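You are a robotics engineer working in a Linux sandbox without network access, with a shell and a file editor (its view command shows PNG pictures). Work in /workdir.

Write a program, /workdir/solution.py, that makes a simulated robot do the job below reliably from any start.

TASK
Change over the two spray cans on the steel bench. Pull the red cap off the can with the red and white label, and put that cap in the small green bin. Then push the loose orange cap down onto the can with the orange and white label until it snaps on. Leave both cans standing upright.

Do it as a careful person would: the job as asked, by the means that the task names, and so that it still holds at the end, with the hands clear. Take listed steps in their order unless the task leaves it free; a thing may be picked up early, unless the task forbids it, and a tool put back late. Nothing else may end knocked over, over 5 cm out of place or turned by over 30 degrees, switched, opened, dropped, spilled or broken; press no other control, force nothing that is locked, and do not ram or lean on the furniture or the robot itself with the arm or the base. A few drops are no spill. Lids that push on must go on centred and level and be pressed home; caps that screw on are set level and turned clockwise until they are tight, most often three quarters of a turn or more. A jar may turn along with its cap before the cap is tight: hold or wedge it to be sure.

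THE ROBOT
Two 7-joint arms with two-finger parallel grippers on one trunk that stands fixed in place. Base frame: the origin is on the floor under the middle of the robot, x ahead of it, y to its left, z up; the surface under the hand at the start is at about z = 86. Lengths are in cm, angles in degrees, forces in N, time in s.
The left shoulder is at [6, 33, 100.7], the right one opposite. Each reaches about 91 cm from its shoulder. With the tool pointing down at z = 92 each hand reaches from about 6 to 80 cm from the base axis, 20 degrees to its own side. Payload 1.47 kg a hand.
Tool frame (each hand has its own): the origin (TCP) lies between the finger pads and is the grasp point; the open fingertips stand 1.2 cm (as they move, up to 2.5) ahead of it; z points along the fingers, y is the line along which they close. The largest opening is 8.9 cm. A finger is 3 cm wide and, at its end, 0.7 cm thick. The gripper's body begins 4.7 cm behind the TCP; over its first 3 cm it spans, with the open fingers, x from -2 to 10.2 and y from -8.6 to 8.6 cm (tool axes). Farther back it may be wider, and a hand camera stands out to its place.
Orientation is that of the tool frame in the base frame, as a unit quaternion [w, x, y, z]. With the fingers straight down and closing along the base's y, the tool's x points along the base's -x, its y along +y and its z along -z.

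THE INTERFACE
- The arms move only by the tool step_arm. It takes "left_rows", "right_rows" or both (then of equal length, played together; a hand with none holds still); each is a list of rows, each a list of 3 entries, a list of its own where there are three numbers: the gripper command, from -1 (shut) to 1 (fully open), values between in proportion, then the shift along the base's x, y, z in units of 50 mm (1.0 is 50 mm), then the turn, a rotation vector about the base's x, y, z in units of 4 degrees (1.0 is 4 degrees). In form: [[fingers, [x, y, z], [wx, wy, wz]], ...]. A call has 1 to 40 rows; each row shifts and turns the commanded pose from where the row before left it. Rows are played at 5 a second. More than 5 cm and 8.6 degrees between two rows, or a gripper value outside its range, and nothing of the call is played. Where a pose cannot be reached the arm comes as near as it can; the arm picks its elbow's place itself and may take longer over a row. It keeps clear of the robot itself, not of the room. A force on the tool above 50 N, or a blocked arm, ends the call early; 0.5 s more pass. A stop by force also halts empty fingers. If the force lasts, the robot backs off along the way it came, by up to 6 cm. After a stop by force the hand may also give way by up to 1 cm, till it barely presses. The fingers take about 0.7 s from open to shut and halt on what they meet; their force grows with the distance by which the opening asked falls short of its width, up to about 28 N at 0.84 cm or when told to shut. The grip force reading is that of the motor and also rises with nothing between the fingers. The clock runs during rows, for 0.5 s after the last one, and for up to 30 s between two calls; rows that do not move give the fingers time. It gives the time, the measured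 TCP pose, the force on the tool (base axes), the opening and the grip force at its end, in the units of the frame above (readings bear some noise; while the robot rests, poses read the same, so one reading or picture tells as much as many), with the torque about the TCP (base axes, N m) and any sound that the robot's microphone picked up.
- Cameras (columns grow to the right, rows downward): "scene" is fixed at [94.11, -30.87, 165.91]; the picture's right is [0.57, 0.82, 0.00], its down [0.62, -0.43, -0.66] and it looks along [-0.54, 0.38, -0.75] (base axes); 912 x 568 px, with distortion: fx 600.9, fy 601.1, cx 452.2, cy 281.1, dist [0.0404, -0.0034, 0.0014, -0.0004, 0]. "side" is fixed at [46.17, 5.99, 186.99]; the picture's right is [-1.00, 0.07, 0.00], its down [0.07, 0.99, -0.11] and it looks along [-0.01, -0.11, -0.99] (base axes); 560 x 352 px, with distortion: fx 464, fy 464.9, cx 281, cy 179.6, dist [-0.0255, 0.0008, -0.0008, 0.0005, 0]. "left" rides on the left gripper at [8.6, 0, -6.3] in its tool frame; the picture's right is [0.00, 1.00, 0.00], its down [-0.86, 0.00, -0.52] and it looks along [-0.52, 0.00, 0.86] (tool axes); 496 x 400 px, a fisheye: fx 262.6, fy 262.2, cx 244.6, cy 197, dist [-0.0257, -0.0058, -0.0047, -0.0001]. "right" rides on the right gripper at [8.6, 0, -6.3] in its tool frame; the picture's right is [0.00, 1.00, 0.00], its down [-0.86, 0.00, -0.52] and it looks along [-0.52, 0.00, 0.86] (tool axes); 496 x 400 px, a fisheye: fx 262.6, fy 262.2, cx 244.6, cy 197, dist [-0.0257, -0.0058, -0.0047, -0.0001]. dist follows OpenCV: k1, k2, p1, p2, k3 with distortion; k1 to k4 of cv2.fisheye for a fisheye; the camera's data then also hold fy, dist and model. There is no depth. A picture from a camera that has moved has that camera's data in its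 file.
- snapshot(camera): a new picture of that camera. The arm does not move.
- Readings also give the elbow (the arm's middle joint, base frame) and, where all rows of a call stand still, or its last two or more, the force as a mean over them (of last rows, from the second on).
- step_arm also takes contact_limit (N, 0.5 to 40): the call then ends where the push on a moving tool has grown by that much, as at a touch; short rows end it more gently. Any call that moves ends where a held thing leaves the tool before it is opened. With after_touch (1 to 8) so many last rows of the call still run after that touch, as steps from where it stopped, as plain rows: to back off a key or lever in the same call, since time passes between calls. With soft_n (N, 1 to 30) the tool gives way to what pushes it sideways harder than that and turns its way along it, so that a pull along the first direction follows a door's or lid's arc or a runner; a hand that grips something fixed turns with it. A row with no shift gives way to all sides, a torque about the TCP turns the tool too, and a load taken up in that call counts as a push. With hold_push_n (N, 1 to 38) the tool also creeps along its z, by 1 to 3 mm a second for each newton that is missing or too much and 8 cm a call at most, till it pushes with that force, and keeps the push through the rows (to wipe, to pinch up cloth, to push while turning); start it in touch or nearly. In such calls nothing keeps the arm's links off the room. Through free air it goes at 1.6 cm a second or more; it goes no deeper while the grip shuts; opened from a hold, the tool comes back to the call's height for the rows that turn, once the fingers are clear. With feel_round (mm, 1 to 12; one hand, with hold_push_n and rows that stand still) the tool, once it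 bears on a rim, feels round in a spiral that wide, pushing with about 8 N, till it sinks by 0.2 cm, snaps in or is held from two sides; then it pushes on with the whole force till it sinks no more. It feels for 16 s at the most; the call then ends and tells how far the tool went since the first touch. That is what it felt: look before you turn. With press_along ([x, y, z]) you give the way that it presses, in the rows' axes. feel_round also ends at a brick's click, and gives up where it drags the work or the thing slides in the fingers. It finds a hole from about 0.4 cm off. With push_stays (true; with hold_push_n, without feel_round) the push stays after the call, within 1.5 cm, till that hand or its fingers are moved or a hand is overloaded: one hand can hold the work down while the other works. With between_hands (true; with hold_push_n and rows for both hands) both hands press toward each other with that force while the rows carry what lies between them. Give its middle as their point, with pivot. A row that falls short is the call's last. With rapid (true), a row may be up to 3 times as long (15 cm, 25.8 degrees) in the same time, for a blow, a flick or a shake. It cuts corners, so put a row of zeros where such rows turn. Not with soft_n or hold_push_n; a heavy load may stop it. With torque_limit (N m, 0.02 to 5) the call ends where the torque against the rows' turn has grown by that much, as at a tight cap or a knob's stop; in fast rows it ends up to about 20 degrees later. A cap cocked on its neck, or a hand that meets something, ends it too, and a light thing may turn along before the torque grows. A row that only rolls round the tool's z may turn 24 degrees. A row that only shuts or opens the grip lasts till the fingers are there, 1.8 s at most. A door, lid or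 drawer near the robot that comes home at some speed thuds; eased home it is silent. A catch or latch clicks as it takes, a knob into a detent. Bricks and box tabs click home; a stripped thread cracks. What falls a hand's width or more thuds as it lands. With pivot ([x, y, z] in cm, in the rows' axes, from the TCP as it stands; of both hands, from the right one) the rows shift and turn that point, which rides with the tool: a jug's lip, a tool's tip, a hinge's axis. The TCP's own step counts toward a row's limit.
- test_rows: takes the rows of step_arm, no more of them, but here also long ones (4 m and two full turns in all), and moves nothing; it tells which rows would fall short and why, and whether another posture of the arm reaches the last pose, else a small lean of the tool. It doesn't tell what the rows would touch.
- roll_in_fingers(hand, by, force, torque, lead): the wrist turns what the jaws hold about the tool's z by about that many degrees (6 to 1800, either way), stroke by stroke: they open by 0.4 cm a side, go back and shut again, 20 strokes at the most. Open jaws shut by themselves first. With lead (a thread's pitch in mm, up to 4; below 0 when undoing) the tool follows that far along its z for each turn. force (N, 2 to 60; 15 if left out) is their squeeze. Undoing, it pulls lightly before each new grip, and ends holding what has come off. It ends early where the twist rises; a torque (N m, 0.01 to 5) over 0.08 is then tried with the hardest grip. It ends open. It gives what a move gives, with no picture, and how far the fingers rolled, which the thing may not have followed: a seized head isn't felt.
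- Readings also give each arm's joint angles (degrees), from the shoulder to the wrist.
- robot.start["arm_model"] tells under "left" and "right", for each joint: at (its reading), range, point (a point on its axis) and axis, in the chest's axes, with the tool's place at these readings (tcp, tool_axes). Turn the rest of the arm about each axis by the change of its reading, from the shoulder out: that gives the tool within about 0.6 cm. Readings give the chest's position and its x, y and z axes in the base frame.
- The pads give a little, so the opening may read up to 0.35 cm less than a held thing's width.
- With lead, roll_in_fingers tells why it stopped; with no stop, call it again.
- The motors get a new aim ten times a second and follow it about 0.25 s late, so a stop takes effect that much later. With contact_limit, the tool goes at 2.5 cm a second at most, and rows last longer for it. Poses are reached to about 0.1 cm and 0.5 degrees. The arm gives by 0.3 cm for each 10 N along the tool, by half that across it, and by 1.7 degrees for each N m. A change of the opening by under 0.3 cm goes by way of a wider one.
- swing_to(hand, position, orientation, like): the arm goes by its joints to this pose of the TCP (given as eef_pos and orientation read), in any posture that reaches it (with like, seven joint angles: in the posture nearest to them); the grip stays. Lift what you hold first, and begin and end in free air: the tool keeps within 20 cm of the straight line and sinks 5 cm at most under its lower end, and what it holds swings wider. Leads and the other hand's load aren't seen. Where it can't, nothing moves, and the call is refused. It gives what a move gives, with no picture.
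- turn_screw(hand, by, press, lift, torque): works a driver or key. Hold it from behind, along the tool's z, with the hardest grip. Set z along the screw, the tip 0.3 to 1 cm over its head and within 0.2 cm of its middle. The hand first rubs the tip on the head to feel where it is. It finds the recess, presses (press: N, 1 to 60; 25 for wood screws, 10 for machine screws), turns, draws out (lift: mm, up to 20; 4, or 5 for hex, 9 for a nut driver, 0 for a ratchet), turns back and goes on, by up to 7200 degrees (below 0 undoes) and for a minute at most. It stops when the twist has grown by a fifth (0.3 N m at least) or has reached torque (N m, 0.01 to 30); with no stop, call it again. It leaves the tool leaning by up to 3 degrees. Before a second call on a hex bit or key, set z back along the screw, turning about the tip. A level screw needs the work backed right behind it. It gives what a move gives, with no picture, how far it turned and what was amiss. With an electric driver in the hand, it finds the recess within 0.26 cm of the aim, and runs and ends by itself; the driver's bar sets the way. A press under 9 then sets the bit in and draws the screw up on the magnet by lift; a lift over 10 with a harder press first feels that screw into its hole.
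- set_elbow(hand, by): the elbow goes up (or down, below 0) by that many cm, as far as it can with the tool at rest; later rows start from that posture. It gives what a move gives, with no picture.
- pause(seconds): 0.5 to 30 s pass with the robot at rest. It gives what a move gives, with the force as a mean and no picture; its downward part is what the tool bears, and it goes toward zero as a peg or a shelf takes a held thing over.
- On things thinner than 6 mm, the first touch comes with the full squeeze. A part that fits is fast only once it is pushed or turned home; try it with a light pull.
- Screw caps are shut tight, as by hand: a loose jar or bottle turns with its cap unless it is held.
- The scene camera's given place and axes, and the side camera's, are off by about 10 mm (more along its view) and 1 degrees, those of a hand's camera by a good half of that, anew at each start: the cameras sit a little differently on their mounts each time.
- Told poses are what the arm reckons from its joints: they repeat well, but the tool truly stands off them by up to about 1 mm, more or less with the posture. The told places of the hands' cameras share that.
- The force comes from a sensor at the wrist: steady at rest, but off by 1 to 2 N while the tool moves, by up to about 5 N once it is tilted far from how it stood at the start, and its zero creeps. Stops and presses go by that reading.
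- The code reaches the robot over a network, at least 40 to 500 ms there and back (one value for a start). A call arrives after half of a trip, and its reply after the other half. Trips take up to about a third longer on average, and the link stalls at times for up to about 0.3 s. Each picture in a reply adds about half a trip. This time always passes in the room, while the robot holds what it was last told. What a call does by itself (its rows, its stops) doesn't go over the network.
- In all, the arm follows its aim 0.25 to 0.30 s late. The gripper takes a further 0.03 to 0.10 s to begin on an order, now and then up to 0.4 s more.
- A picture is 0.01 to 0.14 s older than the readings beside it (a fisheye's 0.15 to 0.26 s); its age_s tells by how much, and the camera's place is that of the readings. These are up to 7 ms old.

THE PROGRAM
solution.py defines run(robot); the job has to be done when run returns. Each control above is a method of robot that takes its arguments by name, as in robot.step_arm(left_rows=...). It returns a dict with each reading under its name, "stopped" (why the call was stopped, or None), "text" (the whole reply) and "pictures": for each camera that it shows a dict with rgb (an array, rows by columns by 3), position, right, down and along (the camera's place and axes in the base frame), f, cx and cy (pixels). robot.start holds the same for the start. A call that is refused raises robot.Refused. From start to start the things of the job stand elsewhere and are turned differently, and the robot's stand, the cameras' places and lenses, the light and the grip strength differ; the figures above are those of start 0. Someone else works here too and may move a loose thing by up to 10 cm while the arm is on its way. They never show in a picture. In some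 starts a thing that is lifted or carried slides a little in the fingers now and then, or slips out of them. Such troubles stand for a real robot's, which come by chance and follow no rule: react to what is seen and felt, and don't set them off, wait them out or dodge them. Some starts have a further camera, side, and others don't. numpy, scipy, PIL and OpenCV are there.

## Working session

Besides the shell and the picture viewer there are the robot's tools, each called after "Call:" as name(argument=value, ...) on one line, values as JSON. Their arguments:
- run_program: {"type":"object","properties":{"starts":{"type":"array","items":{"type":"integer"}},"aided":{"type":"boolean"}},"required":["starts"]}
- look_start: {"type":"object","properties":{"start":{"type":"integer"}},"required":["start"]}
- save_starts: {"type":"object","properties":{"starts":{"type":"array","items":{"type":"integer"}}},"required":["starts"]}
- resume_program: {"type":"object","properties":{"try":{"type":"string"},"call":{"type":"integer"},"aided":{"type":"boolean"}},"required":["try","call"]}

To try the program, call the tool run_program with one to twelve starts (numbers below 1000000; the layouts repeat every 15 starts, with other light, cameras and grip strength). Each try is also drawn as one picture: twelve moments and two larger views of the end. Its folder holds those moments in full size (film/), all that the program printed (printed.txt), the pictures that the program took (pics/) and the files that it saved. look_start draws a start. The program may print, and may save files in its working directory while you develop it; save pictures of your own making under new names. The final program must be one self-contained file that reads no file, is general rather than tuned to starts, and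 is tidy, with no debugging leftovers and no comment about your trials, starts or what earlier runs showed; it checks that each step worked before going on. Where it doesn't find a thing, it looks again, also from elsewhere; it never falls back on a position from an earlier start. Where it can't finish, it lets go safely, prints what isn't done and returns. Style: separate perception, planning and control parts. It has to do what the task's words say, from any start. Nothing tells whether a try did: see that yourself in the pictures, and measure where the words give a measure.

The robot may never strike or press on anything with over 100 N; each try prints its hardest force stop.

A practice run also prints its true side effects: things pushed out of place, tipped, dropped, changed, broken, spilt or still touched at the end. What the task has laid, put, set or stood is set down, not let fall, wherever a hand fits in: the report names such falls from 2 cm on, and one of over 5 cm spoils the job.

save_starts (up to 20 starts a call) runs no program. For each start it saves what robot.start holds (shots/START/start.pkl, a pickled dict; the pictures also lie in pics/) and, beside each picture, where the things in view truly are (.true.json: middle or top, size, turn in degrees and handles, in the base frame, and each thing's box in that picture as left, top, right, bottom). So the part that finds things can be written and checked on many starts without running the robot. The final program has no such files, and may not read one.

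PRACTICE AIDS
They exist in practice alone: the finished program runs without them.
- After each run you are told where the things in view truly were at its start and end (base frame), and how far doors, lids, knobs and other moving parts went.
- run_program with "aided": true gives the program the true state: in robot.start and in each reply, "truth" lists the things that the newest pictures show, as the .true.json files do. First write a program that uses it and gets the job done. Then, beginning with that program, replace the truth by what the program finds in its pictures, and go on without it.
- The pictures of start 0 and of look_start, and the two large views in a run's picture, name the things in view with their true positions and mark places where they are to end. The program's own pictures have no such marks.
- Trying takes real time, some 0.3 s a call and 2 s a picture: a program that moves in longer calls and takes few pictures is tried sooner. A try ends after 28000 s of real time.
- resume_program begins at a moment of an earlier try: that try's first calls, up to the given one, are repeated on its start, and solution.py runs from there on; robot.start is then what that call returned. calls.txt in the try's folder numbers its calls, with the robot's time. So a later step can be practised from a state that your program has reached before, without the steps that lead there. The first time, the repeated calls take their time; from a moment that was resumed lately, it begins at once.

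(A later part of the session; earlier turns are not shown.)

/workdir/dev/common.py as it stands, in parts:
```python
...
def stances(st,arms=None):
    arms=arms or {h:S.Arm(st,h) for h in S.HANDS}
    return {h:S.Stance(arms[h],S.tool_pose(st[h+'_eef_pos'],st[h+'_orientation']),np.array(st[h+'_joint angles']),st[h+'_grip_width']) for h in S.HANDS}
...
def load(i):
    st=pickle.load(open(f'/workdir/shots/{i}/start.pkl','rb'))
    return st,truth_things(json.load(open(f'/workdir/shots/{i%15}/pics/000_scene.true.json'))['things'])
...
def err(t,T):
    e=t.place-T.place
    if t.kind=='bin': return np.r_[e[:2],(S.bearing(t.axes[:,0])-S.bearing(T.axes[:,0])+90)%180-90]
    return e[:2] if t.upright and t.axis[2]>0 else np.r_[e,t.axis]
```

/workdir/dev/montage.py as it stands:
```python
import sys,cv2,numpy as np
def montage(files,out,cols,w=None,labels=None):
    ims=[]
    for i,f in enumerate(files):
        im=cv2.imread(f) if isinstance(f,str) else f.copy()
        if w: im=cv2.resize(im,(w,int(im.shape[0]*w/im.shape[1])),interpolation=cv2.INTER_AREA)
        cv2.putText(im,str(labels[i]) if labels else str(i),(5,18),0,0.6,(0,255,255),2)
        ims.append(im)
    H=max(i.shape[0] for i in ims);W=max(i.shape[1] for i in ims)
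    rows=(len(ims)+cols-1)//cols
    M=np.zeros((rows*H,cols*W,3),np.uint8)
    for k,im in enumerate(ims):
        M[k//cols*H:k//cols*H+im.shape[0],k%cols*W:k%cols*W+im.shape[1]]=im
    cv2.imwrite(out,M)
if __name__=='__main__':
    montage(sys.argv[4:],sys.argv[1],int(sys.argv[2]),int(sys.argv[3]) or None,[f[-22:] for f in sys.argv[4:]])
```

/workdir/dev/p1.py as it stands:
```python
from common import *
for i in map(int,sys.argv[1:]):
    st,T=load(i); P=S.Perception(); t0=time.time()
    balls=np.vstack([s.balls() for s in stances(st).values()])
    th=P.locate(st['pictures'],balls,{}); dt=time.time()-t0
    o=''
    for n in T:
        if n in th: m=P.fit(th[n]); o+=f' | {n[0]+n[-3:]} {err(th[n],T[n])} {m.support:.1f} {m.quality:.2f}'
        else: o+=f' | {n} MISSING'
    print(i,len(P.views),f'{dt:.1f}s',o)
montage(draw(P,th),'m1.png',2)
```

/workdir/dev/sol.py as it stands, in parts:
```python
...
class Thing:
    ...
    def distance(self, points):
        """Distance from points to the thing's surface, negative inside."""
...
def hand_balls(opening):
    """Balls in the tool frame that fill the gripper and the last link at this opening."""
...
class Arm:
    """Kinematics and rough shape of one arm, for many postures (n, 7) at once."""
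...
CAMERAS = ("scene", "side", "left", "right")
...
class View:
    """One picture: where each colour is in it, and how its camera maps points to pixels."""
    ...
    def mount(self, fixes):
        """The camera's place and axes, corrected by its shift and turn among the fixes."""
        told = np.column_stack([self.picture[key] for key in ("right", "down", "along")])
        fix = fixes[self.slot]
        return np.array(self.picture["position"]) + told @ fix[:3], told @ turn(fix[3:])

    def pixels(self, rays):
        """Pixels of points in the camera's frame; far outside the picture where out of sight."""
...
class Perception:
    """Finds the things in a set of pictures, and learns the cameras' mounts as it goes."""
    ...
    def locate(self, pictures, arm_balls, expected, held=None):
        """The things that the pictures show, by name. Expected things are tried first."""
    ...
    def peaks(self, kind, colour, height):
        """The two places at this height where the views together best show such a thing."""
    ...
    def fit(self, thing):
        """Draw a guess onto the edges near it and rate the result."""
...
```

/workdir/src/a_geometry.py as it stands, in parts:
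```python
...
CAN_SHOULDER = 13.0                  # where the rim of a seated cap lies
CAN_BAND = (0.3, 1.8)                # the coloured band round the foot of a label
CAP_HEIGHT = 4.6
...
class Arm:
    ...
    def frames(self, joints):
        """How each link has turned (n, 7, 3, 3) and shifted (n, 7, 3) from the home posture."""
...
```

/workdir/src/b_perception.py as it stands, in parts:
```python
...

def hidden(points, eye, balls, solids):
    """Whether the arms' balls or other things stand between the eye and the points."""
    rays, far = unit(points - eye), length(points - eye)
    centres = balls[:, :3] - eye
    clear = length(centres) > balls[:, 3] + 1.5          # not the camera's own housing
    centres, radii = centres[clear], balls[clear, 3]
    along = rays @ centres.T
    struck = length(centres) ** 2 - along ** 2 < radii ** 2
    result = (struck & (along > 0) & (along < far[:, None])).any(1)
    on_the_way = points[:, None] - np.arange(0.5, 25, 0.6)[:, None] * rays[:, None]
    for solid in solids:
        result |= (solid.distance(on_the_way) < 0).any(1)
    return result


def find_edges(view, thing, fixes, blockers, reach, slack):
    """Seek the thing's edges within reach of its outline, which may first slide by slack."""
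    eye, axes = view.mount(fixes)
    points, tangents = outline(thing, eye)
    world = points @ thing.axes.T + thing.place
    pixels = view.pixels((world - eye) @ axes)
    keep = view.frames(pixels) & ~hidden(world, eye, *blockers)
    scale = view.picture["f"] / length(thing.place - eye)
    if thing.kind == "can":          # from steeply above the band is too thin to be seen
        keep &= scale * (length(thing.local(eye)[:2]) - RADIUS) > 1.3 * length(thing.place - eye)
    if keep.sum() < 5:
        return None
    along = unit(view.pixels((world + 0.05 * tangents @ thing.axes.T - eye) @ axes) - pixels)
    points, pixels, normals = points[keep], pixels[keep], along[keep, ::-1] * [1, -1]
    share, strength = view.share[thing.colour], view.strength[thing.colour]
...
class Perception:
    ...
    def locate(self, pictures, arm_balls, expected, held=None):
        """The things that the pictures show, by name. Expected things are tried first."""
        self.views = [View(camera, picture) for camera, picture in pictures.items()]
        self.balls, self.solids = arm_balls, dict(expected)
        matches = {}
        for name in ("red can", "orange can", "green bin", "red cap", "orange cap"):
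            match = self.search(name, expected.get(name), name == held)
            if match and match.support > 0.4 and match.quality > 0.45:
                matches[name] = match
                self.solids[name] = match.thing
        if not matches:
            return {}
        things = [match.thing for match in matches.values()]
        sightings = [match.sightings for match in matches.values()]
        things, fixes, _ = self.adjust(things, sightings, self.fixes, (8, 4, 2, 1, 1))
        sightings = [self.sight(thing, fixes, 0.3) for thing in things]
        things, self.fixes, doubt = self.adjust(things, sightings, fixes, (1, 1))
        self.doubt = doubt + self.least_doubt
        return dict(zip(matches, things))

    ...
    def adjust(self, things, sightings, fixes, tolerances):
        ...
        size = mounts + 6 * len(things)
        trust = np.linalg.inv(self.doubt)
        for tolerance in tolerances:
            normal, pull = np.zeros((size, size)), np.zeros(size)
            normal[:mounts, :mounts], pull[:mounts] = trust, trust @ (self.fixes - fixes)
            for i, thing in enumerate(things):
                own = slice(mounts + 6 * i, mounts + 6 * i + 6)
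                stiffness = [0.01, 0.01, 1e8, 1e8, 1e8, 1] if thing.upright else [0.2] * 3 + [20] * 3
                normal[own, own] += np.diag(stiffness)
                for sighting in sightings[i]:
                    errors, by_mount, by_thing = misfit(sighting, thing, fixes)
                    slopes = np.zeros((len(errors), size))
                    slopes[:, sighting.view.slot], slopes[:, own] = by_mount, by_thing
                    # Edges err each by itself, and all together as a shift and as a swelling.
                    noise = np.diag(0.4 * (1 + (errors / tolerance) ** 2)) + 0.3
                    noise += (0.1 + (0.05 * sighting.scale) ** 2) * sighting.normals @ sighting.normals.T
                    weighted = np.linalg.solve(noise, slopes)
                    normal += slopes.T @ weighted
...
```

View /workdir/dev/m1.png

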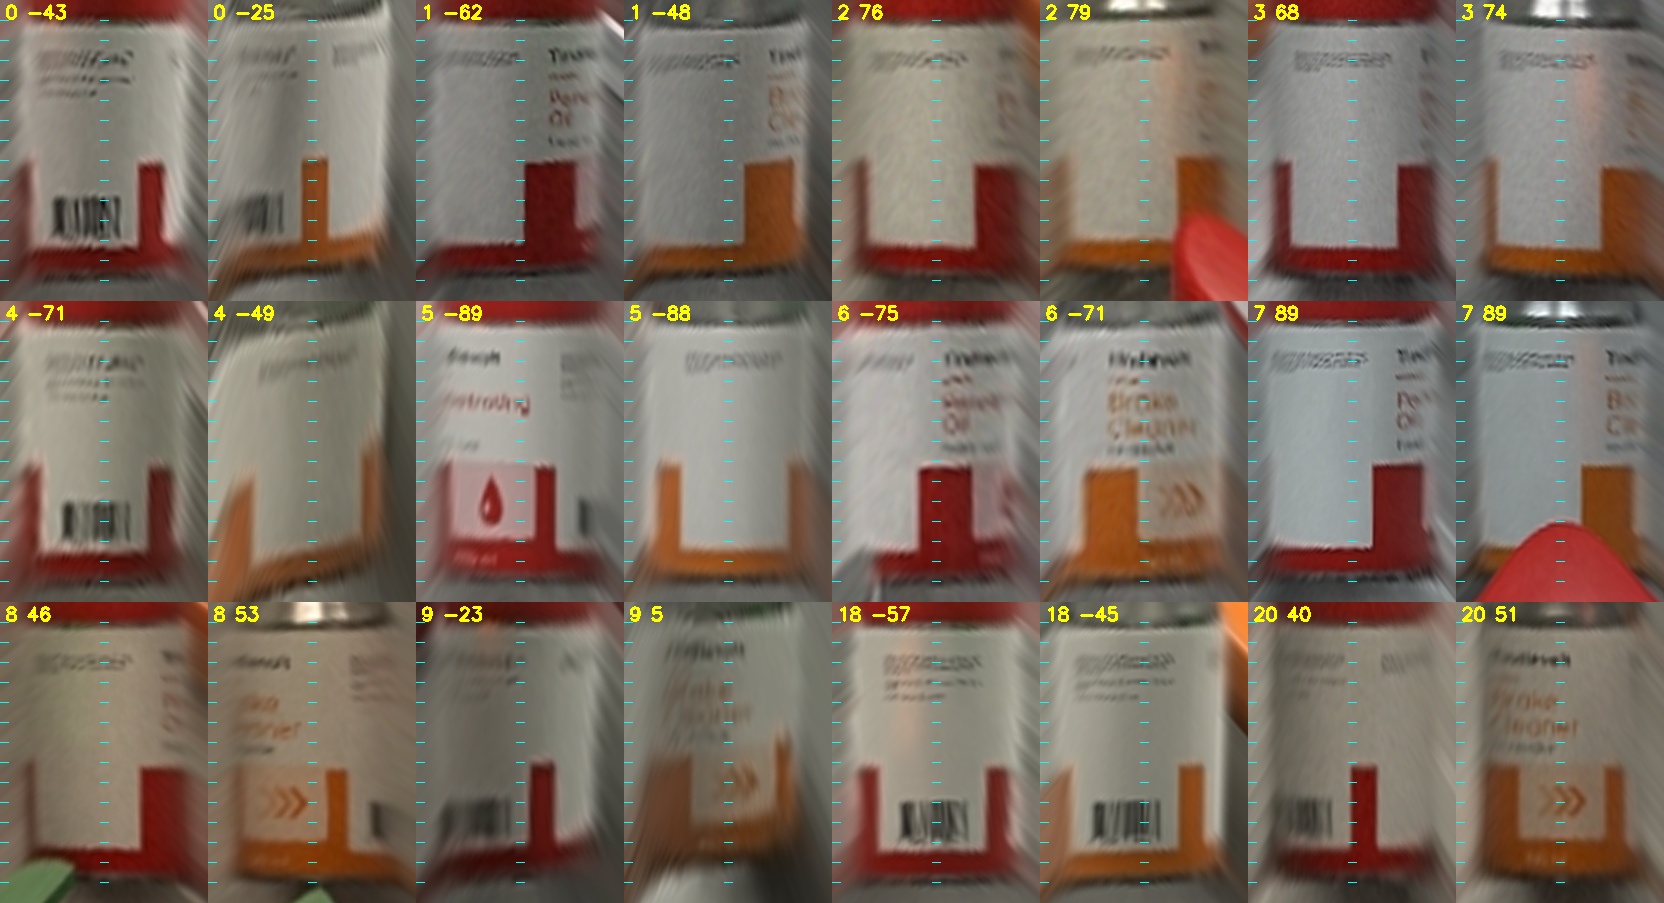

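```bash
cd /workdir/dev && sed -i 's/CAN_BAND = (0.3, 1.8) /CAN_BAND = (0.3, 1.65)/' ../src/a_geometry.py && cat > u2.py <<'E'
from common import *
ims=[];lab=[]
for i in map(int,sys.argv[1:]):
    st,T=load(i); P=S.Perception()
    balls=np.vstack([s.balls() for s in stances(st).values()])
    th=P.locate(st['pictures'],balls,{})
    P.solids=dict(T)
    for n in('red can','orange can'):
        m=P.fit(T[n]); print(i,n,err(m.thing,T[n]),[(S.CAMERAS[s.view.slot.start//6],s.expected,int((s.points[:,2]<1).sum()),int((s.points[:,2]>1).sum())) for s in m.sightings],round(m.quality,2),[ (g.place-T[n].place)[:2] for g in P.peaks('can',n.split()[0],86)])
        for v in P.views:
            eye,ax=v.mount(P.fixes); c=v.pixels(((m.thing.place+[0,0,4]-eye)@ax)[None])[0]
            if not v.frames(c): ims.append(np.zeros((200,200,3),np.uint8)); lab.append('');continue
            im=cv2.getRectSubPix(np.ascontiguousarray(v.picture['rgb'][...,::-1]),(100,100),tuple(map(float,c)))
            im=cv2.resize(im,None,fx=2,fy=2,interpolation=cv2.INTER_CUBIC)
            for s in m.sightings:
                if s.view is v:
                    for q in s.edges: cv2.circle(im,tuple(int(round(a)) for a in (q-c+50)*2-.5),1,(255,255,0),-1)
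            ims.append(im); lab.append(f'{i} {S.CAMERAS[v.slot.start//6]}')
montage(ims,'m1.png',8,None,lab)
E
python3 u2.py 2 3 8 9 18 20
```

```text
2 red can [ 0.05 -0.16] [('scene', 40, 20, 13), ('right', 40, 19, 11), ('left', 40, 20, 9)] 0.51 [array([ 0.1, -0.5]), array([ -5.4, -21.5])]
2 orange can [ 0.11 -0.26] [('scene', 26, 13, 12), ('right', 40, 20, 12), ('left', 40, 20, 9)] 0.54 [array([ 0.1, -0.5]), array([-1.4, 12.5])]
3 red can [0.03 0.02] [('scene', 40, 20, 14), ('right', 40, 19, 8), ('left', 40, 20, 7)] 0.09 [array([0.3, 0. ]), array([ -7.7, -21. ])]
3 orange can [-0.05  0.05] [('scene', 40, 20, 14), ('right', 40, 20, 12), ('left', 40, 20, 9)] 0.05 [array([0.3, 0. ]), array([0.3, 7. ])]
8 red can [-0.18 -0.24] [('scene', 36, 13, 9), ('right', 40, 20, 14), ('left', 40, 19, 11)] 0.1 [array([-0.2,  0. ]), array([-16.7, -17. ])]
8 orange can [-0.28 -0.03] [('scene', 40, 20, 12), ('right', 40, 17, 11), ('left', 40, 20, 15)] 0.78 [array([-0.2, -0.3]), array([-11.7,   8.2])]
9 red can [-0.25 -0.1 ] [('scene', 40, 20, 13), ('right', 40, 19, 12), ('left', 40, 12, 0)] 0.6 [array([0., 0.]), array([-16.,   6.])]
9 orange can [-0.34 -0.25] [('scene', 40, 20, 12), ('right', 40, 18, 10), ('left', 40, 20, 16)] 0.13 [array([-0.1,  0. ]), array([-12.1,  10. ])]
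18 red can [ 0.01 -0.32] [('scene', 40, 20, 13), ('right', 40, 18, 7), ('left', 40, 20, 7)] 0.71 [array([ 0.3, -0.5]), array([-14.7,  21. ])]
18 orange can [-0.01 -0.32] [('scene', 40, 20, 14), ('right', 40, 20, 13), ('left', 40, 20, 7)] 0.17 [array([ 0.3, -0.5]), array([0.3, 6.5])]
20 red can [ 0.19 -0.26] [('scene', 40, 19, 12), ('right', 40, 20, 10), ('left', 40, 20, 9)] 0.75 [array([ 0.2, -0.2]), array([-11.3,  -9.7])]
20 orange can [-0.   -0.41] [('scene', 40, 20, 11), ('right', 40, 19, 10), ('left', 40, 20, 15)] 0.23 [array([-0.2, -0.7]), array([-19.7,   1.3])]
```

View /workdir/dev/m1.png

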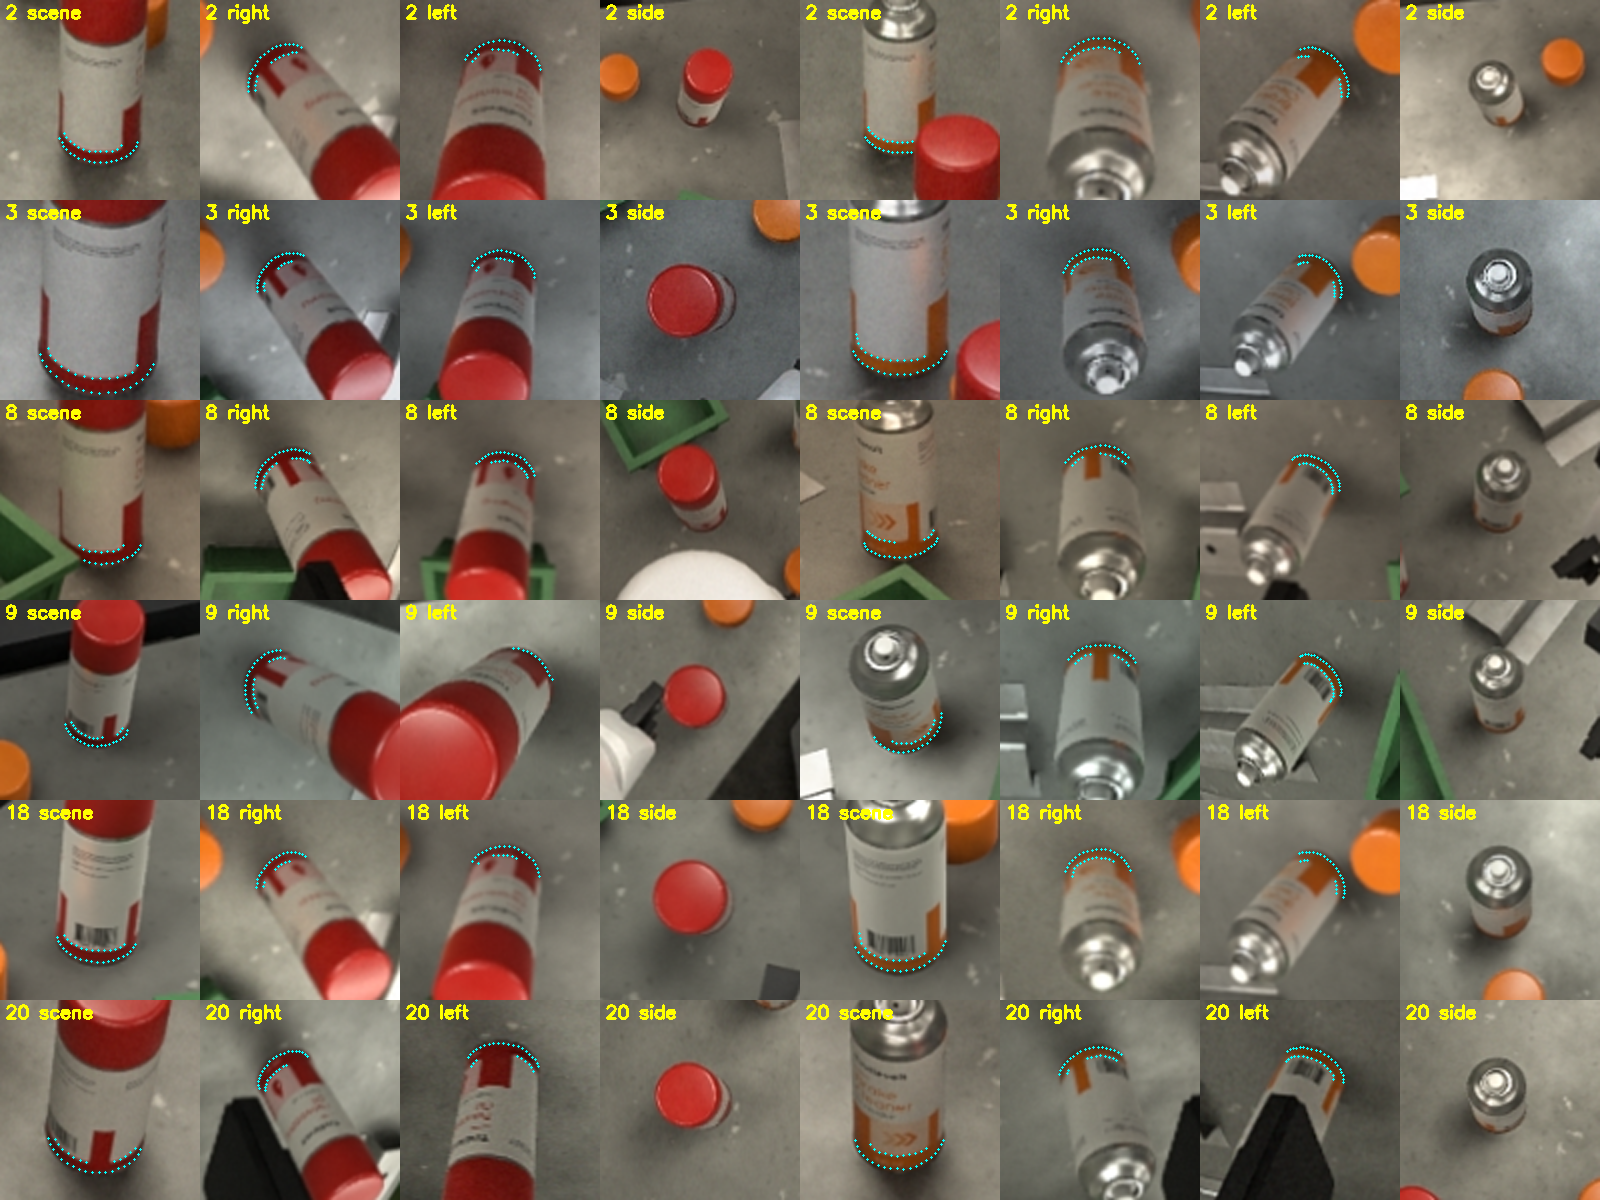

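```bash
cd /workdir/dev && python3 - <<'E'
p='../src/b_perception.py'; s=open(p).read()
s=s.replace("""                normal[own, own] += np.diag(stiffness)
""","""                spin = np.r_[0, 0, 0, thing.axis] * (thing.kind != "bin")
                normal[own, own] += np.diag(stiffness) + 1e5 * np.outer(spin, spin)
""")
s=s.replace('''for name in ("red can", "orange can", "green bin", "red cap", "orange cap"):''','''for name in ("red cap", "orange cap", "green bin", "red can", "orange can"):''')
s=s.replace("def hidden(points, eye, balls, solids):","def hidden(points, eye, balls, solids, margin):")
s=s.replace("(solid.distance(on_the_way) < 0)","(solid.distance(on_the_way) < margin)")
s=s.replace("hidden(world, eye, *blockers)","hidden(world, eye, *blockers, 0.5 * (thing.kind == \"can\"))")
open(p,'w').write(s)
E
python3 p1.py $(seq 0 39) 25
```

```text
0 4 1.0s  | rcan [0.05 0.1 ] 2.1 0.70 | rcap [-0.05  0.1 ] 3.8 0.96 | gbin [ 0.16  0.13 -0.38] 3.2 0.97 | ocan [ 0.1  -0.03] 2.2 0.73 | ocap [-0.07  0.05] 4.0 1.00
1 4 1.0s  | rcan [-0.25  0.32] 2.0 0.67 | rcap [-0.19  0.27] 3.8 0.94 | gbin [-0.17  0.32  0.31] 3.2 0.96 | ocan [-0.21  0.18] 2.1 0.71 | ocap [-0.29  0.21] 3.6 0.99
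2 4 0.9s  | rcan [ 0.21 -0.01] 2.3 0.78 | rcap [0.17 0.01] 3.8 0.94 | gbin [ 0.46  0.05 -0.16] 3.1 0.98 | ocan [ 0.29 -0.22] 2.0 0.78 | ocap [ 0.15 -0.11] 3.4 0.99
3 4 0.9s  | rcan [ 0.17 -0.  ] 2.1 0.71 | rcap [0.15 0.02] 3.9 0.98 | gbin [ 0.18 -0.09 -0.56] 3.3 0.98 | ocan [ 0.12 -0.11] 2.2 0.74 | ocap [-0.14 -0.06 -0.    0.   -0.   -1.  ] 3.1 0.99
4 4 0.9s  | rcan [-0.45 -0.39] 2.3 0.76 | rcap [-0.46 -0.31] 3.9 0.98 | gbin [-0.41 -0.55 -0.8 ] 3.2 0.89 | ocan [-0.64 -0.62] 2.4 0.79 | ocap [-0.73 -0.4 ] 4.0 1.00
5 4 1.0s  | rcan [ 0.33 -0.07] 2.0 0.72 | rcap [ 0.19 -0.18] 3.7 0.95 | gbin [ 0.35 -0.28 -0.19] 3.1 0.93 | ocan [ 0.19 -0.24] 2.4 0.80 | ocap [ 0.15 -0.22] 3.9 0.97
6 4 1.0s  | rcan [-0.29 -0.35] 2.1 0.75 | rcap [-0.15 -0.34] 3.5 0.99 | gbin [-0.03 -0.4  -0.35] 3.0 0.90 | ocan [-0.27 -0.34] 2.1 0.72 | ocap [-0.3  -0.39] 4.0 0.99
7 4 0.9s  | rcan [-0.02 -0.48] 2.1 0.72 | rcap [-0.07 -0.42] 3.9 0.97 | gbin [ 0.04 -0.6   0.27] 3.2 0.99 | ocan [-0.06 -0.63] 1.6 0.70 | ocap [-0.17 -0.45] 4.0 1.00
8 4 0.9s  | rcan [ 0.18 -0.2 ] 2.0 0.73 | rcap [ 0.15 -0.2 ] 3.3 0.92 | gbin [ 0.21 -0.14  0.18] 3.0 0.98 | ocan [ 0.03 -0.24] 2.2 0.75 | ocap [ 0.04 -0.18] 3.4 1.00
9 4 0.8s  | rcan [-0.18  0.02] 1.8 0.59 | rcap [-0.16  0.08] 3.9 1.00 | gbin [-0.01 -0.1  -0.5 ] 3.5 0.99 | ocan [-0.17 -0.19] 2.3 0.77 | ocap [-0.18 -0.09] 3.6 1.00
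10 4 0.9s  | rcan [ 0.15 -0.03] 1.5 0.66 | rcap [0.14 0.09] 3.0 0.99 | gbin [0.28 0.21 0.41] 2.7 0.84 | ocan [0.26 0.01] 1.6 0.73 | ocap [ 0.13 -0.17] 4.0 1.00
11 4 0.9s  | rcan [-0.02  0.16] 2.3 0.76 | rcap [0.08 0.27] 3.7 0.99 | gbin [0.37 0.22 0.71] 2.6 0.81 | ocan [0.15 0.02] 2.2 0.75 | ocap [-0.04  0.04] 3.6 0.95
12 4 0.8s  | rcan [ 0.37 -0.06] 2.3 0.79 | rcap [ 0.34 -0.05] 3.6 1.00 | gbin [ 0.31 -0.25 -0.33] 3.2 0.96 | ocan [ 0.15 -0.14] 2.0 0.68 | ocap [ 0.11 -0.12] 3.6 1.00
13 4 0.7s  | rcan [-0.06  0.85] 1.6 0.69 | rcap [0.11 0.93] 2.6 0.88 | gbin [0.12 0.91 0.29] 2.8 0.88 | ocan [0.03 0.92] 2.4 0.81 | ocap [0.   0.99] 3.6 0.99
14 4 0.8s  | rcan [-0.45  0.39] 2.1 0.72 | rcap [-0.31  0.3 ] 3.3 0.96 | gbin [-0.26  0.4   0.34] 3.0 0.99 | ocan [-0.29  0.2 ] 2.3 0.77 | ocap [-0.43  0.22] 3.9 1.00
15 4 0.8s  | rcan [-0.36 -0.17] 2.2 0.72 | rcap [-0.4  -0.14] 3.9 0.97 | gbin [-0.23 -0.06 -0.17] 3.0 0.98 | ocan [-0.15 -0.24] 2.3 0.78 | ocap [-0.39 -0.27] 4.0 0.99
16 4 0.8s  | rcan [0.15 0.11] 2.2 0.75 | rcap [0.21 0.12] 3.8 0.96 | gbin [0.36 0.1  0.21] 2.8 0.97 | ocan [ 0.16 -0.04] 2.2 0.74 | ocap [0.14 0.08] 4.0 1.00
17 4 0.9s  | rcan [ 0.15 -0.05] 2.1 0.72 | rcap [ 0.11 -0.03] 3.9 0.98 | gbin [ 0.28 -0.01 -0.24] 3.2 0.97 | ocan [ 0.23 -0.28] 2.2 0.74 | ocap [ 0.03 -0.21] 4.0 1.00
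18 4 0.9s  | rcan [ 0.1  -0.26] 2.0 0.68 | rcap [ 0.08 -0.19] 4.0 1.00 | gbin [ 0.28 -0.27 -0.48] 3.1 0.95 | ocan [ 0.11 -0.39] 2.2 0.74 | ocap [-0.01 -0.33] 3.6 1.00
19 4 0.8s  | rcan [0.   0.12] 2.2 0.73 | rcap [-0.05  0.14] 3.8 0.94 | gbin [ 0.14  0.07 -0.17] 3.0 0.88 | ocan [ 0.03 -0.25] 2.2 0.75 | ocap [-0.14 -0.05] 3.9 0.97
20 4 0.8s  | rcan [ 0.25 -0.25] 2.2 0.73 | rcap [ 0.23 -0.29] 3.6 1.00 | gbin [ 0.4  -0.42 -0.17] 3.1 0.91 | ocan [ 0.1  -0.46] 2.3 0.78 | ocap [ 0.07 -0.33] 4.0 1.00
21 4 0.8s  | rcan [-0.19  0.15] 2.5 0.82 | rcap [-0.05  0.14] 3.2 0.97 | gbin [ 0.02  0.12 -0.32] 2.9 0.87 | ocan [-0.23  0.11] 1.8 0.78 | ocap [-0.28  0.17] 4.0 1.00
22 4 0.8s  | rcan [ 0.52 -0.11] 1.9 0.71 | rcap [ 0.49 -0.05] 3.9 0.97 | gbin [ 0.66 -0.25  0.5 ] 3.0 0.96 | ocan [ 0.5  -0.31] 1.9 0.77 | ocap [ 0.39 -0.17] 3.6 1.00
23 4 0.8s  | rcan [ 0.25 -0.06] 2.0 0.74 | rcap [0.12 0.02] 3.2 0.91 | gbin [0.32 0.12 0.68] 3.2 0.99 | ocan [ 0.24 -0.16] 2.8 0.69 | ocap [ 0.11 -0.17] 4.0 0.99
24 4 0.8s  | rcan [ 0.25 -0.1 ] 1.5 0.75 | rcap [ 0.2  -0.04] 4.0 0.99 | gbin [ 0.34  0.03 -0.1 ] 3.4 0.97 | ocan [ 0.41 -0.16] 2.1 0.70 | ocap [ 0.27 -0.17] 4.0 0.99
25 4 0.8s  | rcan [ 0.77 -0.3 ] 2.2 0.73 | rcap [ 0.55 -0.08] 3.0 0.99 | gbin [ 3.2  -0.45  0.49] 1.8 0.56 | ocan [ 0.7  -0.29] 1.4 0.45 | ocap [ 0.39 -0.23] 3.9 0.98
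26 4 0.9s  | rcan [-0.43  0.23] 2.2 0.72 | rcap [-0.34  0.22] 3.7 1.00 | gbin [-0.36  0.19  0.42] 3.0 0.85 | ocan [-0.51  0.2 ] 2.1 0.70 | ocap [-0.59  0.15] 4.0 1.00
27 4 0.9s  | rcan [ 0.58 -0.05] 2.1 0.71 | rcap [0.54 0.02] 3.9 0.97 | gbin [ 0.77 -0.3  -0.03] 3.3 0.99 | ocan [ 0.47 -0.26] 2.1 0.70 | ocap [ 0.36 -0.27] 4.0 1.00
28 4 0.8s  | rcan [-0.56  0.51] 1.8 0.71 | rcap [-0.45  0.49] 3.2 0.94 | gbin [-0.29  0.32  0.49] 2.7 0.81 | ocan [-0.61  0.39] 2.0 0.77 | ocap [-0.74  0.34] 4.0 1.00
29 4 0.9s  | rcan [-0.21 -0.21] 2.6 0.66 | rcap [-0.11 -0.27] 3.4 0.98 | gbin [ 0.07 -0.16  0.55] 2.9 0.93 | ocan [-0.05 -0.44] 2.2 0.72 | ocap [-0.21 -0.42] 3.5 1.00
30 4 0.9s  | rcan [ 0.65 -0.12] 2.1 0.71 | rcap [ 0.54 -0.11] 3.9 0.96 | gbin [ 0.78 -0.05 -0.22] 3.0 0.98 | ocan [ 0.82 -0.15] 2.1 0.72 | ocap [ 0.6  -0.13] 3.2 0.98
31 4 0.9s  | rcan [ 0.21 -0.08] 2.1 0.71 | rcap [ 0.15 -0.07] 3.9 0.96 | gbin [ 0.27 -0.08  0.29] 3.2 0.99 | ocan [ 0.16 -0.11] 2.2 0.74 | ocap [ 0.16 -0.08] 3.6 0.97
32 4 0.8s  | rcan [ 0.01 -0.47] 2.1 0.70 | rcap [-0.08 -0.31] 3.8 0.95 | gbin [ 0.02 -0.34 -0.18] 3.0 0.97 | ocan [ 0.22 -0.42] 1.4 0.71 | ocap [-0.16 -0.36 -0.   -0.    0.   -1.  ] 3.5 0.96
33 4 0.7s  | rcan [0.14 0.05] 2.1 0.72 | rcap [0.11 0.07] 3.9 0.97 | gbin [ 0.24  0.08 -0.24] 3.2 0.97 | ocan [ 0.16 -0.08] 2.2 0.74 | ocap [ 0.05 -0.02] 3.5 0.99
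34 4 0.8s  | rcan [0.29 0.17] 2.1 0.74 | rcap [0.28 0.19] 3.6 0.96 | gbin [ 0.41  0.1  -0.24] 2.9 0.84 | ocan [ 0.23 -0.22] 2.3 0.77 | ocap [0.09 0.01] 3.9 0.98
35 4 0.8s  | rcan [0.2  0.57] 1.7 0.71 | rcap [0.12 0.56] 3.7 0.99 | gbin [ 0.41  0.43 -0.2 ] 3.0 0.89 | ocan [0.13 0.41] 2.2 0.73 | ocap [0.04 0.46] 4.0 0.99
36 4 0.8s  | rcan [-0.22 -0.19] 2.4 0.78 | rcap [-0.08 -0.2 ] 3.4 0.96 | gbin [ 0.07 -0.28 -0.4 ] 3.1 0.90 | ocan [-0.28 -0.25] 2.0 0.78 | ocap [-0.39 -0.07 -0.   -0.   -0.   -1.  ] 3.7 0.93
37 4 0.8s  | rcan [-0.32  0.27] 2.2 0.73 | rcap [-0.36  0.31] 3.9 0.97 | gbin [-0.23  0.19  0.44] 2.9 0.96 | ocan [-0.3   0.16] 2.2 0.74 | ocap [-0.45  0.21] 4.0 1.00
38 4 0.8s  | rcan [ 0.1  -0.15] 2.3 0.78 | rcap [ 0.02 -0.12] 3.8 0.97 | gbin [0.12 0.09 0.65] 2.8 0.97 | ocan [ 0.15 -0.16] 2.2 0.75 | ocap [ 0.03 -0.24] 4.0 1.00
39 4 0.8s  | rcan [0.17 0.15] 1.5 0.75 | rcap [0.08 0.1 ] 3.8 0.95 | gbin [ 0.19  0.13 -0.43] 3.2 0.97 | ocan [0.13 0.15] 2.2 0.75 | ocap [0.11 0.1 ] 3.5 0.92
25 4 0.8s  | rcan [ 0.77 -0.3 ] 2.2 0.73 | rcap [ 0.55 -0.08] 3.0 0.99 | gbin [ 3.2  -0.45  0.49] 1.8 0.56 | ocan [ 0.7  -0.29] 1.4 0.45 | ocap [ 0.39 -0.23] 3.9 0.98
```

View /workdir/dev/m1.png

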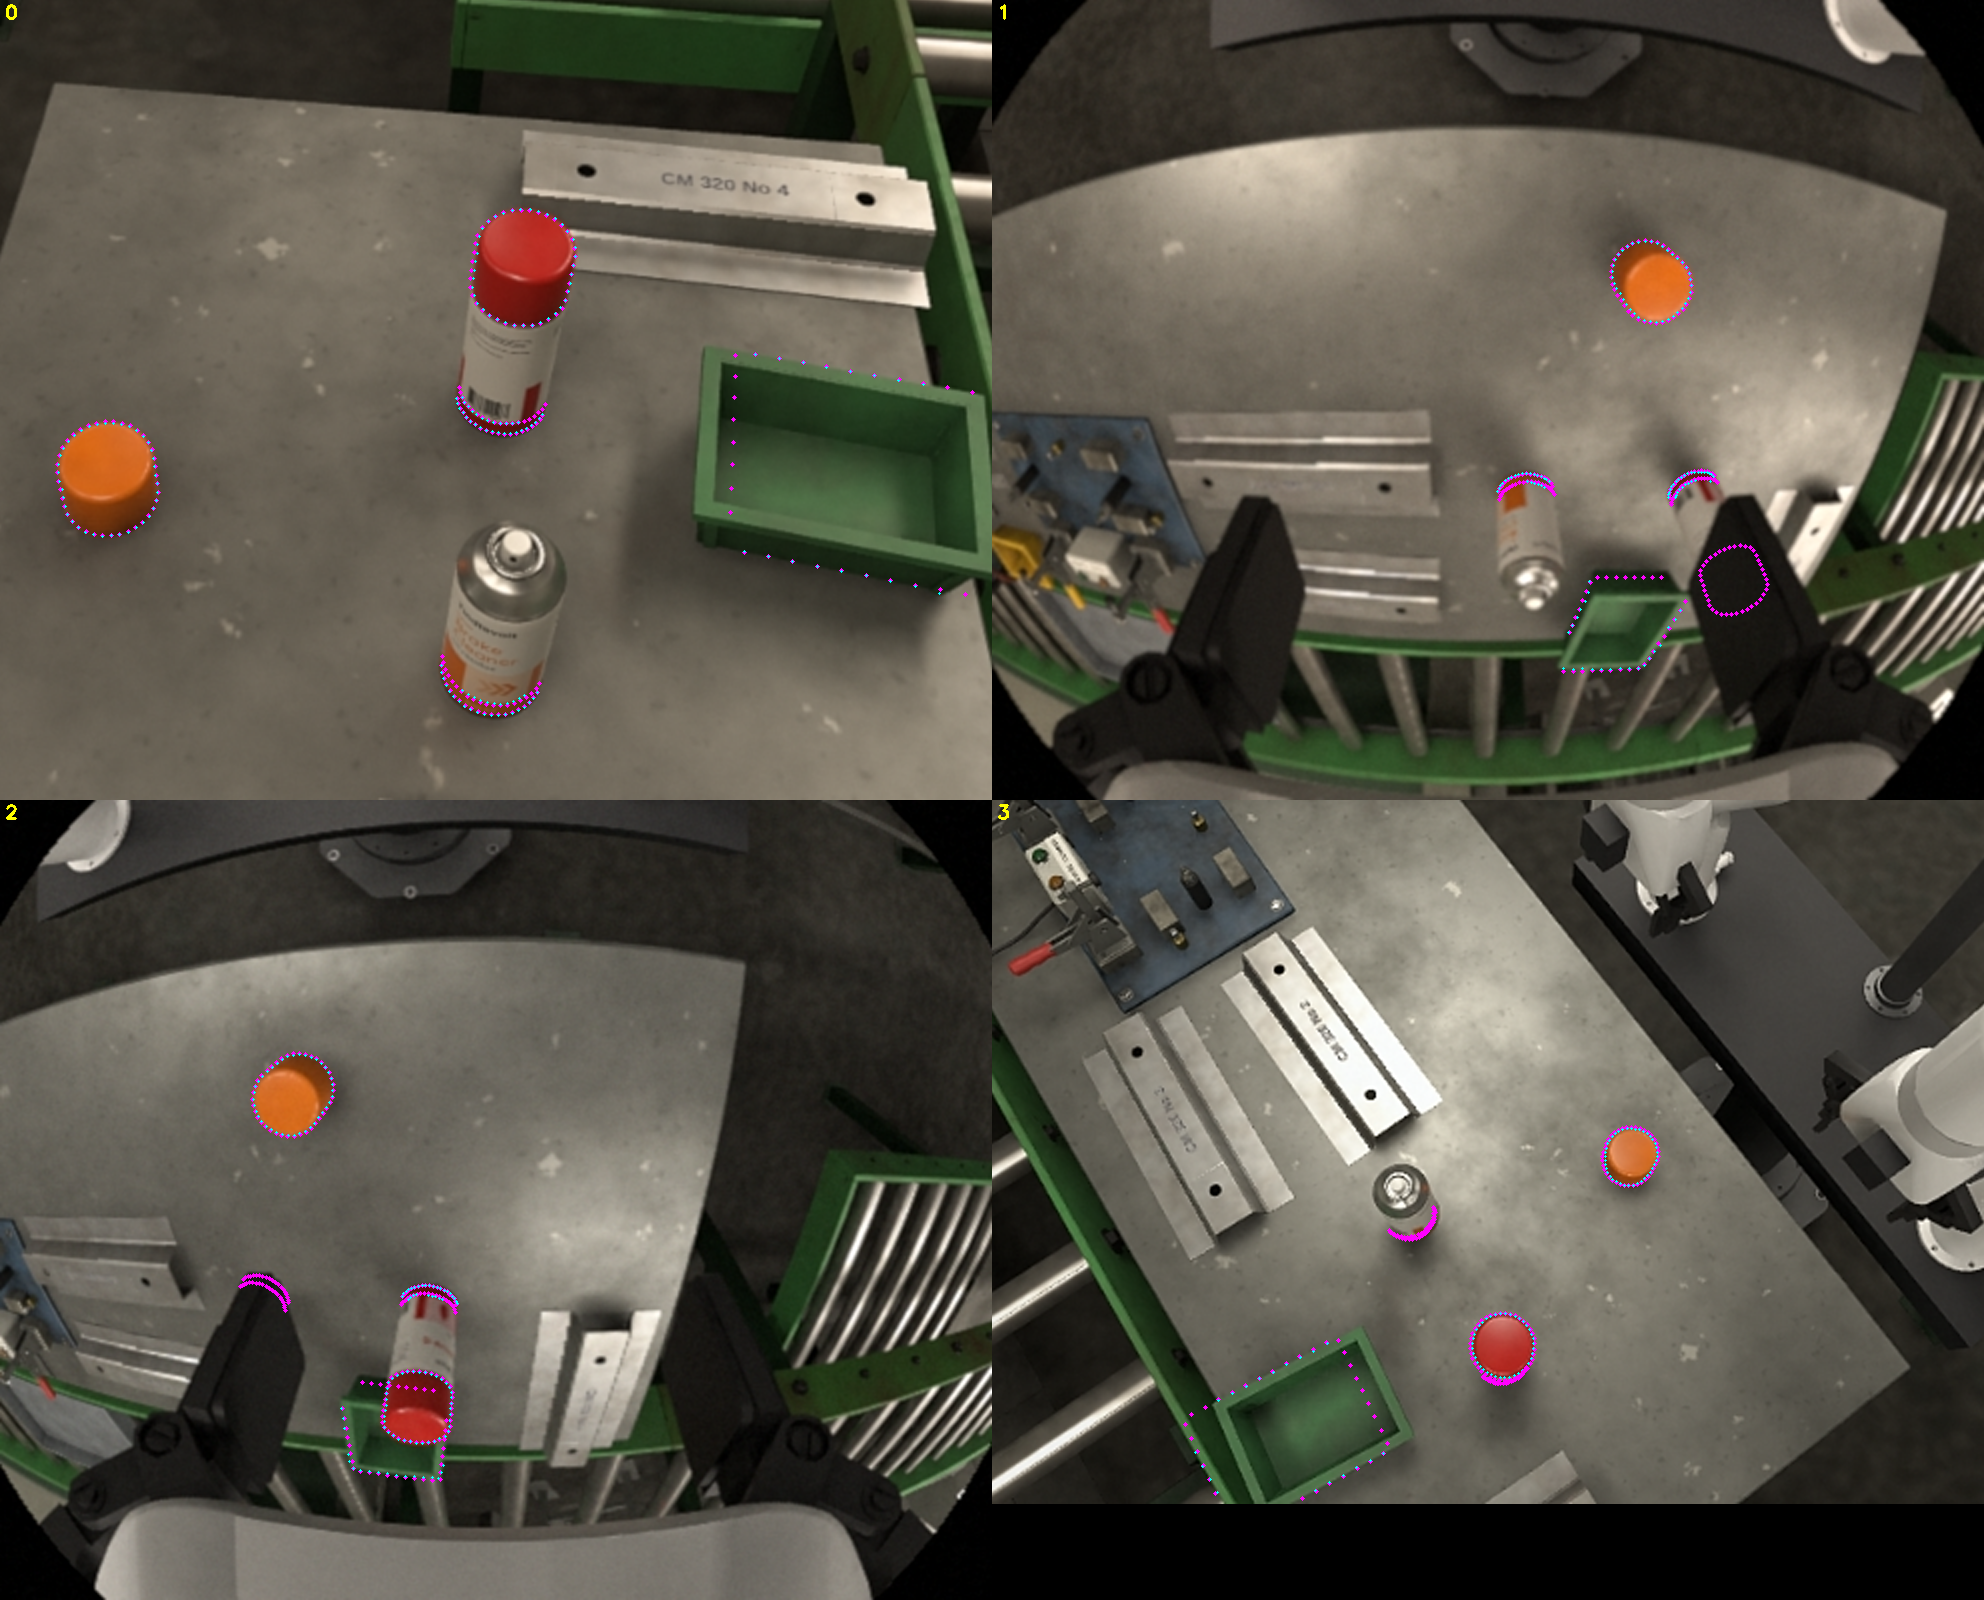

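```bash
cd /workdir/dev && python3 - <<'E'
from common import *
st,T=load(0)
print(st['arm_model']['left'])
import pickle
L=pickle.load(open('/workdir/runs/003_start0/log.pkl','rb'))
for r in L['log']:
    if r.get('heard') or r['stopped']: print({k:v for k,v in r.items() if k in('heard','stopped','text')})
L=pickle.load(open('/workdir/runs/005_start0/log.pkl','rb'))
for r in L['log']:
    if r.get('heard') or r['stopped']: print({k:v for k,v in r.items() if k in('heard','stopped')})
print(L['shots'][0][1].keys(), L['shots'][0][1]['truth'])
print(len(S.hand_balls(8.9)), len(stances(st)['left'].balls()))
E
cat > u3.py <<'E'
from common import *
L=pickle.load(open('/workdir/runs/003_start0/log.pkl','rb'))
arms={h:S.Arm(L['start'],h) for h in S.HANDS}
ims=[]
for c,r,last in L['shots']:
    if c not in('scene','side'): continue
    v=S.View(c,r['pictures'][c]); eye,ax=v.mount(np.zeros(24))
    im=np.ascontiguousarray(v.picture['rgb'][...,::-1]).copy(); m=np.zeros(im.shape[:2],np.uint8)
    for s in stances(last,arms).values():
        b=s.balls(); rays=(b[:,:3]-eye)@ax; px=v.pixels(rays)
        for q,rr,d in zip(px,b[:,3],rays[:,2]):
            if q[0]>-900: cv2.circle(m,tuple(int(a) for a in q),int(rr*v.picture['f']/d),255,-1)
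    cs,_=cv2.findContours(m,cv2.RETR_LIST,cv2.CHAIN_APPROX_NONE); cv2.drawContours(im,cs,-1,(255,0,255),1)
    ims.append(im)
print(len(ims)); montage(ims[-9:],'m1.png',3,640)
E
python3 u3.py
```

```text
{'at': [65.82, -18.42, -25.16, 90.18, -8.05, 106.38, -140.43], 'range': [[-175.0, 175.0], [-116.0, 118.0], [-175.0, 175.0], [-3.0, 181.0], [-175.0, 175.0], [-95.0, 178.0], [-175.0, 175.0]], 'point': [[6.0, 33.0, 0.0], [6.0, 33.0, 0.0], [2.21, 41.45, 27.8], [6.09, 38.25, 29.3], [30.45, 19.57, 46.35], [30.45, 19.57, 46.35], [36.32, 14.72, 36.66]], 'axis': [[0.0, 0.0, -1.0], [0.9123, 0.4096, 0.0], [0.1294, -0.2883, -0.9488], [0.6605, 0.7387, -0.1343], [-0.74, 0.6102, -0.283], [0.6362, 0.7715, 0.0], [-0.0008, 0.0007, 1.0]], 'slides': [False, False, False, False, False, False, False], 'tcp': [36.33, 14.71, 21.68], 'tool_axes': [[-1.0, -0.0011, -0.0008], [-0.0011, 1.0, -0.0007], [0.0008, -0.0007, -1.0]]}
{'stopped': None, 'text': "time_s: 50.4\nleft_eef_pos: [48.89, 11.89, 93.96]\nleft_orientation: [0.375, 0.62, -0.432, 0.537]\nleft_wrist_force: [-1.9, 3.2, -1.1]\nleft_wrist_torque: [-0.27, -0.08, 0.01]\nleft_grip_width: 6.55\nleft_grip_force: 27.9\nleft_joint angles: [26.9, 4.2, -26.5, 145.8, 104.7, 74.2, -149.8]\nleft_elbow: [13.2, 32.01, 129.61]\nright_eef_pos: [48.98, 12.06, 102.87]\nright_orientation: [0.0, 0.819, -0.573, 0.0]\nright_wrist_force: [-0.5, 0.1, 0.3]\nright_wrist_torque: [-0.01, -0.08, 0.0]\nright_grip_width: 6.51\nright_grip_force: 26.2\nright_joint angles: [44.9, 31.7, 2.3, 63.4, -1.2, 84.9, 116.9]\nright_elbow: [19.89, -18.79, 122.91]\nright joints allow a turn about the tool's z of: [60.0, -310.0]\nchest position: [0.0, 0.01, 100.72]\nchest axes: [[1.0, 0.0, 0.0], [0.0, 1.0, 0.0], [0.0, 0.0, 1.0]]\nheard: pop", 'heard': 'pop'}
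{'stopped': None, 'heard': 'snap'}
dict_keys(['stopped', 'text', 'taken', 'truth', 'pictures']) [{'name': 'penetrating oil can', 'centre': [49.0, 12.0, 94.1], 'size': [6.6, 6.6, 16.2], 'yaw': -90.0, 'tilt': 0, 'foot_top_z': [86.0, 102.1]}, {'name': 'lid', 'centre': [49.0, 12.0, 101.3], 'size': [6.6, 6.6, 4.6], 'yaw': -90.0, 'tilt': 0, 'foot_top_z': [99.0, 103.6]}, {'name': 'small green bin', 'centre': [70.0, 8.2, 89.0], 'size': [19.0, 14.0, 6.0], 'yaw': 13.0, 'tilt': 0, 'foot_top_z': [86.0, 92.0]}, {'name': 'brake cleaner can', 'centre': [59.0, -14.8, 94.1], 'size': [6.6, 6.6, 16.2], 'yaw': -110.0, 'tilt': 0, 'foot_top_z': [86.0, 102.1]}, {'name': 'lid', 'centre': [60.2, -14.7, 107.4], 'size': [6.6, 6.6, 4.6], 'yaw': -90.0, 'tilt': 0, 'foot_top_z': [105.1, 109.7]}, {'name': 'steel cross member', 'centre': [65.0, -36.5, 87.9], 'size': [32.0, 15.0, 3.8], 'yaw': -89.0, 'tilt': 0, 'foot_top_z': [86.0, 89.7]}, {'name': 'steel cross member', 'centre': [87.0, -37.0, 87.9], 'size': [32.0, 15.0, 3.8], 'yaw': -92.0, 'tilt': 0, 'foot_top_z': [86.0, 89.7]}]
67 85
9
```

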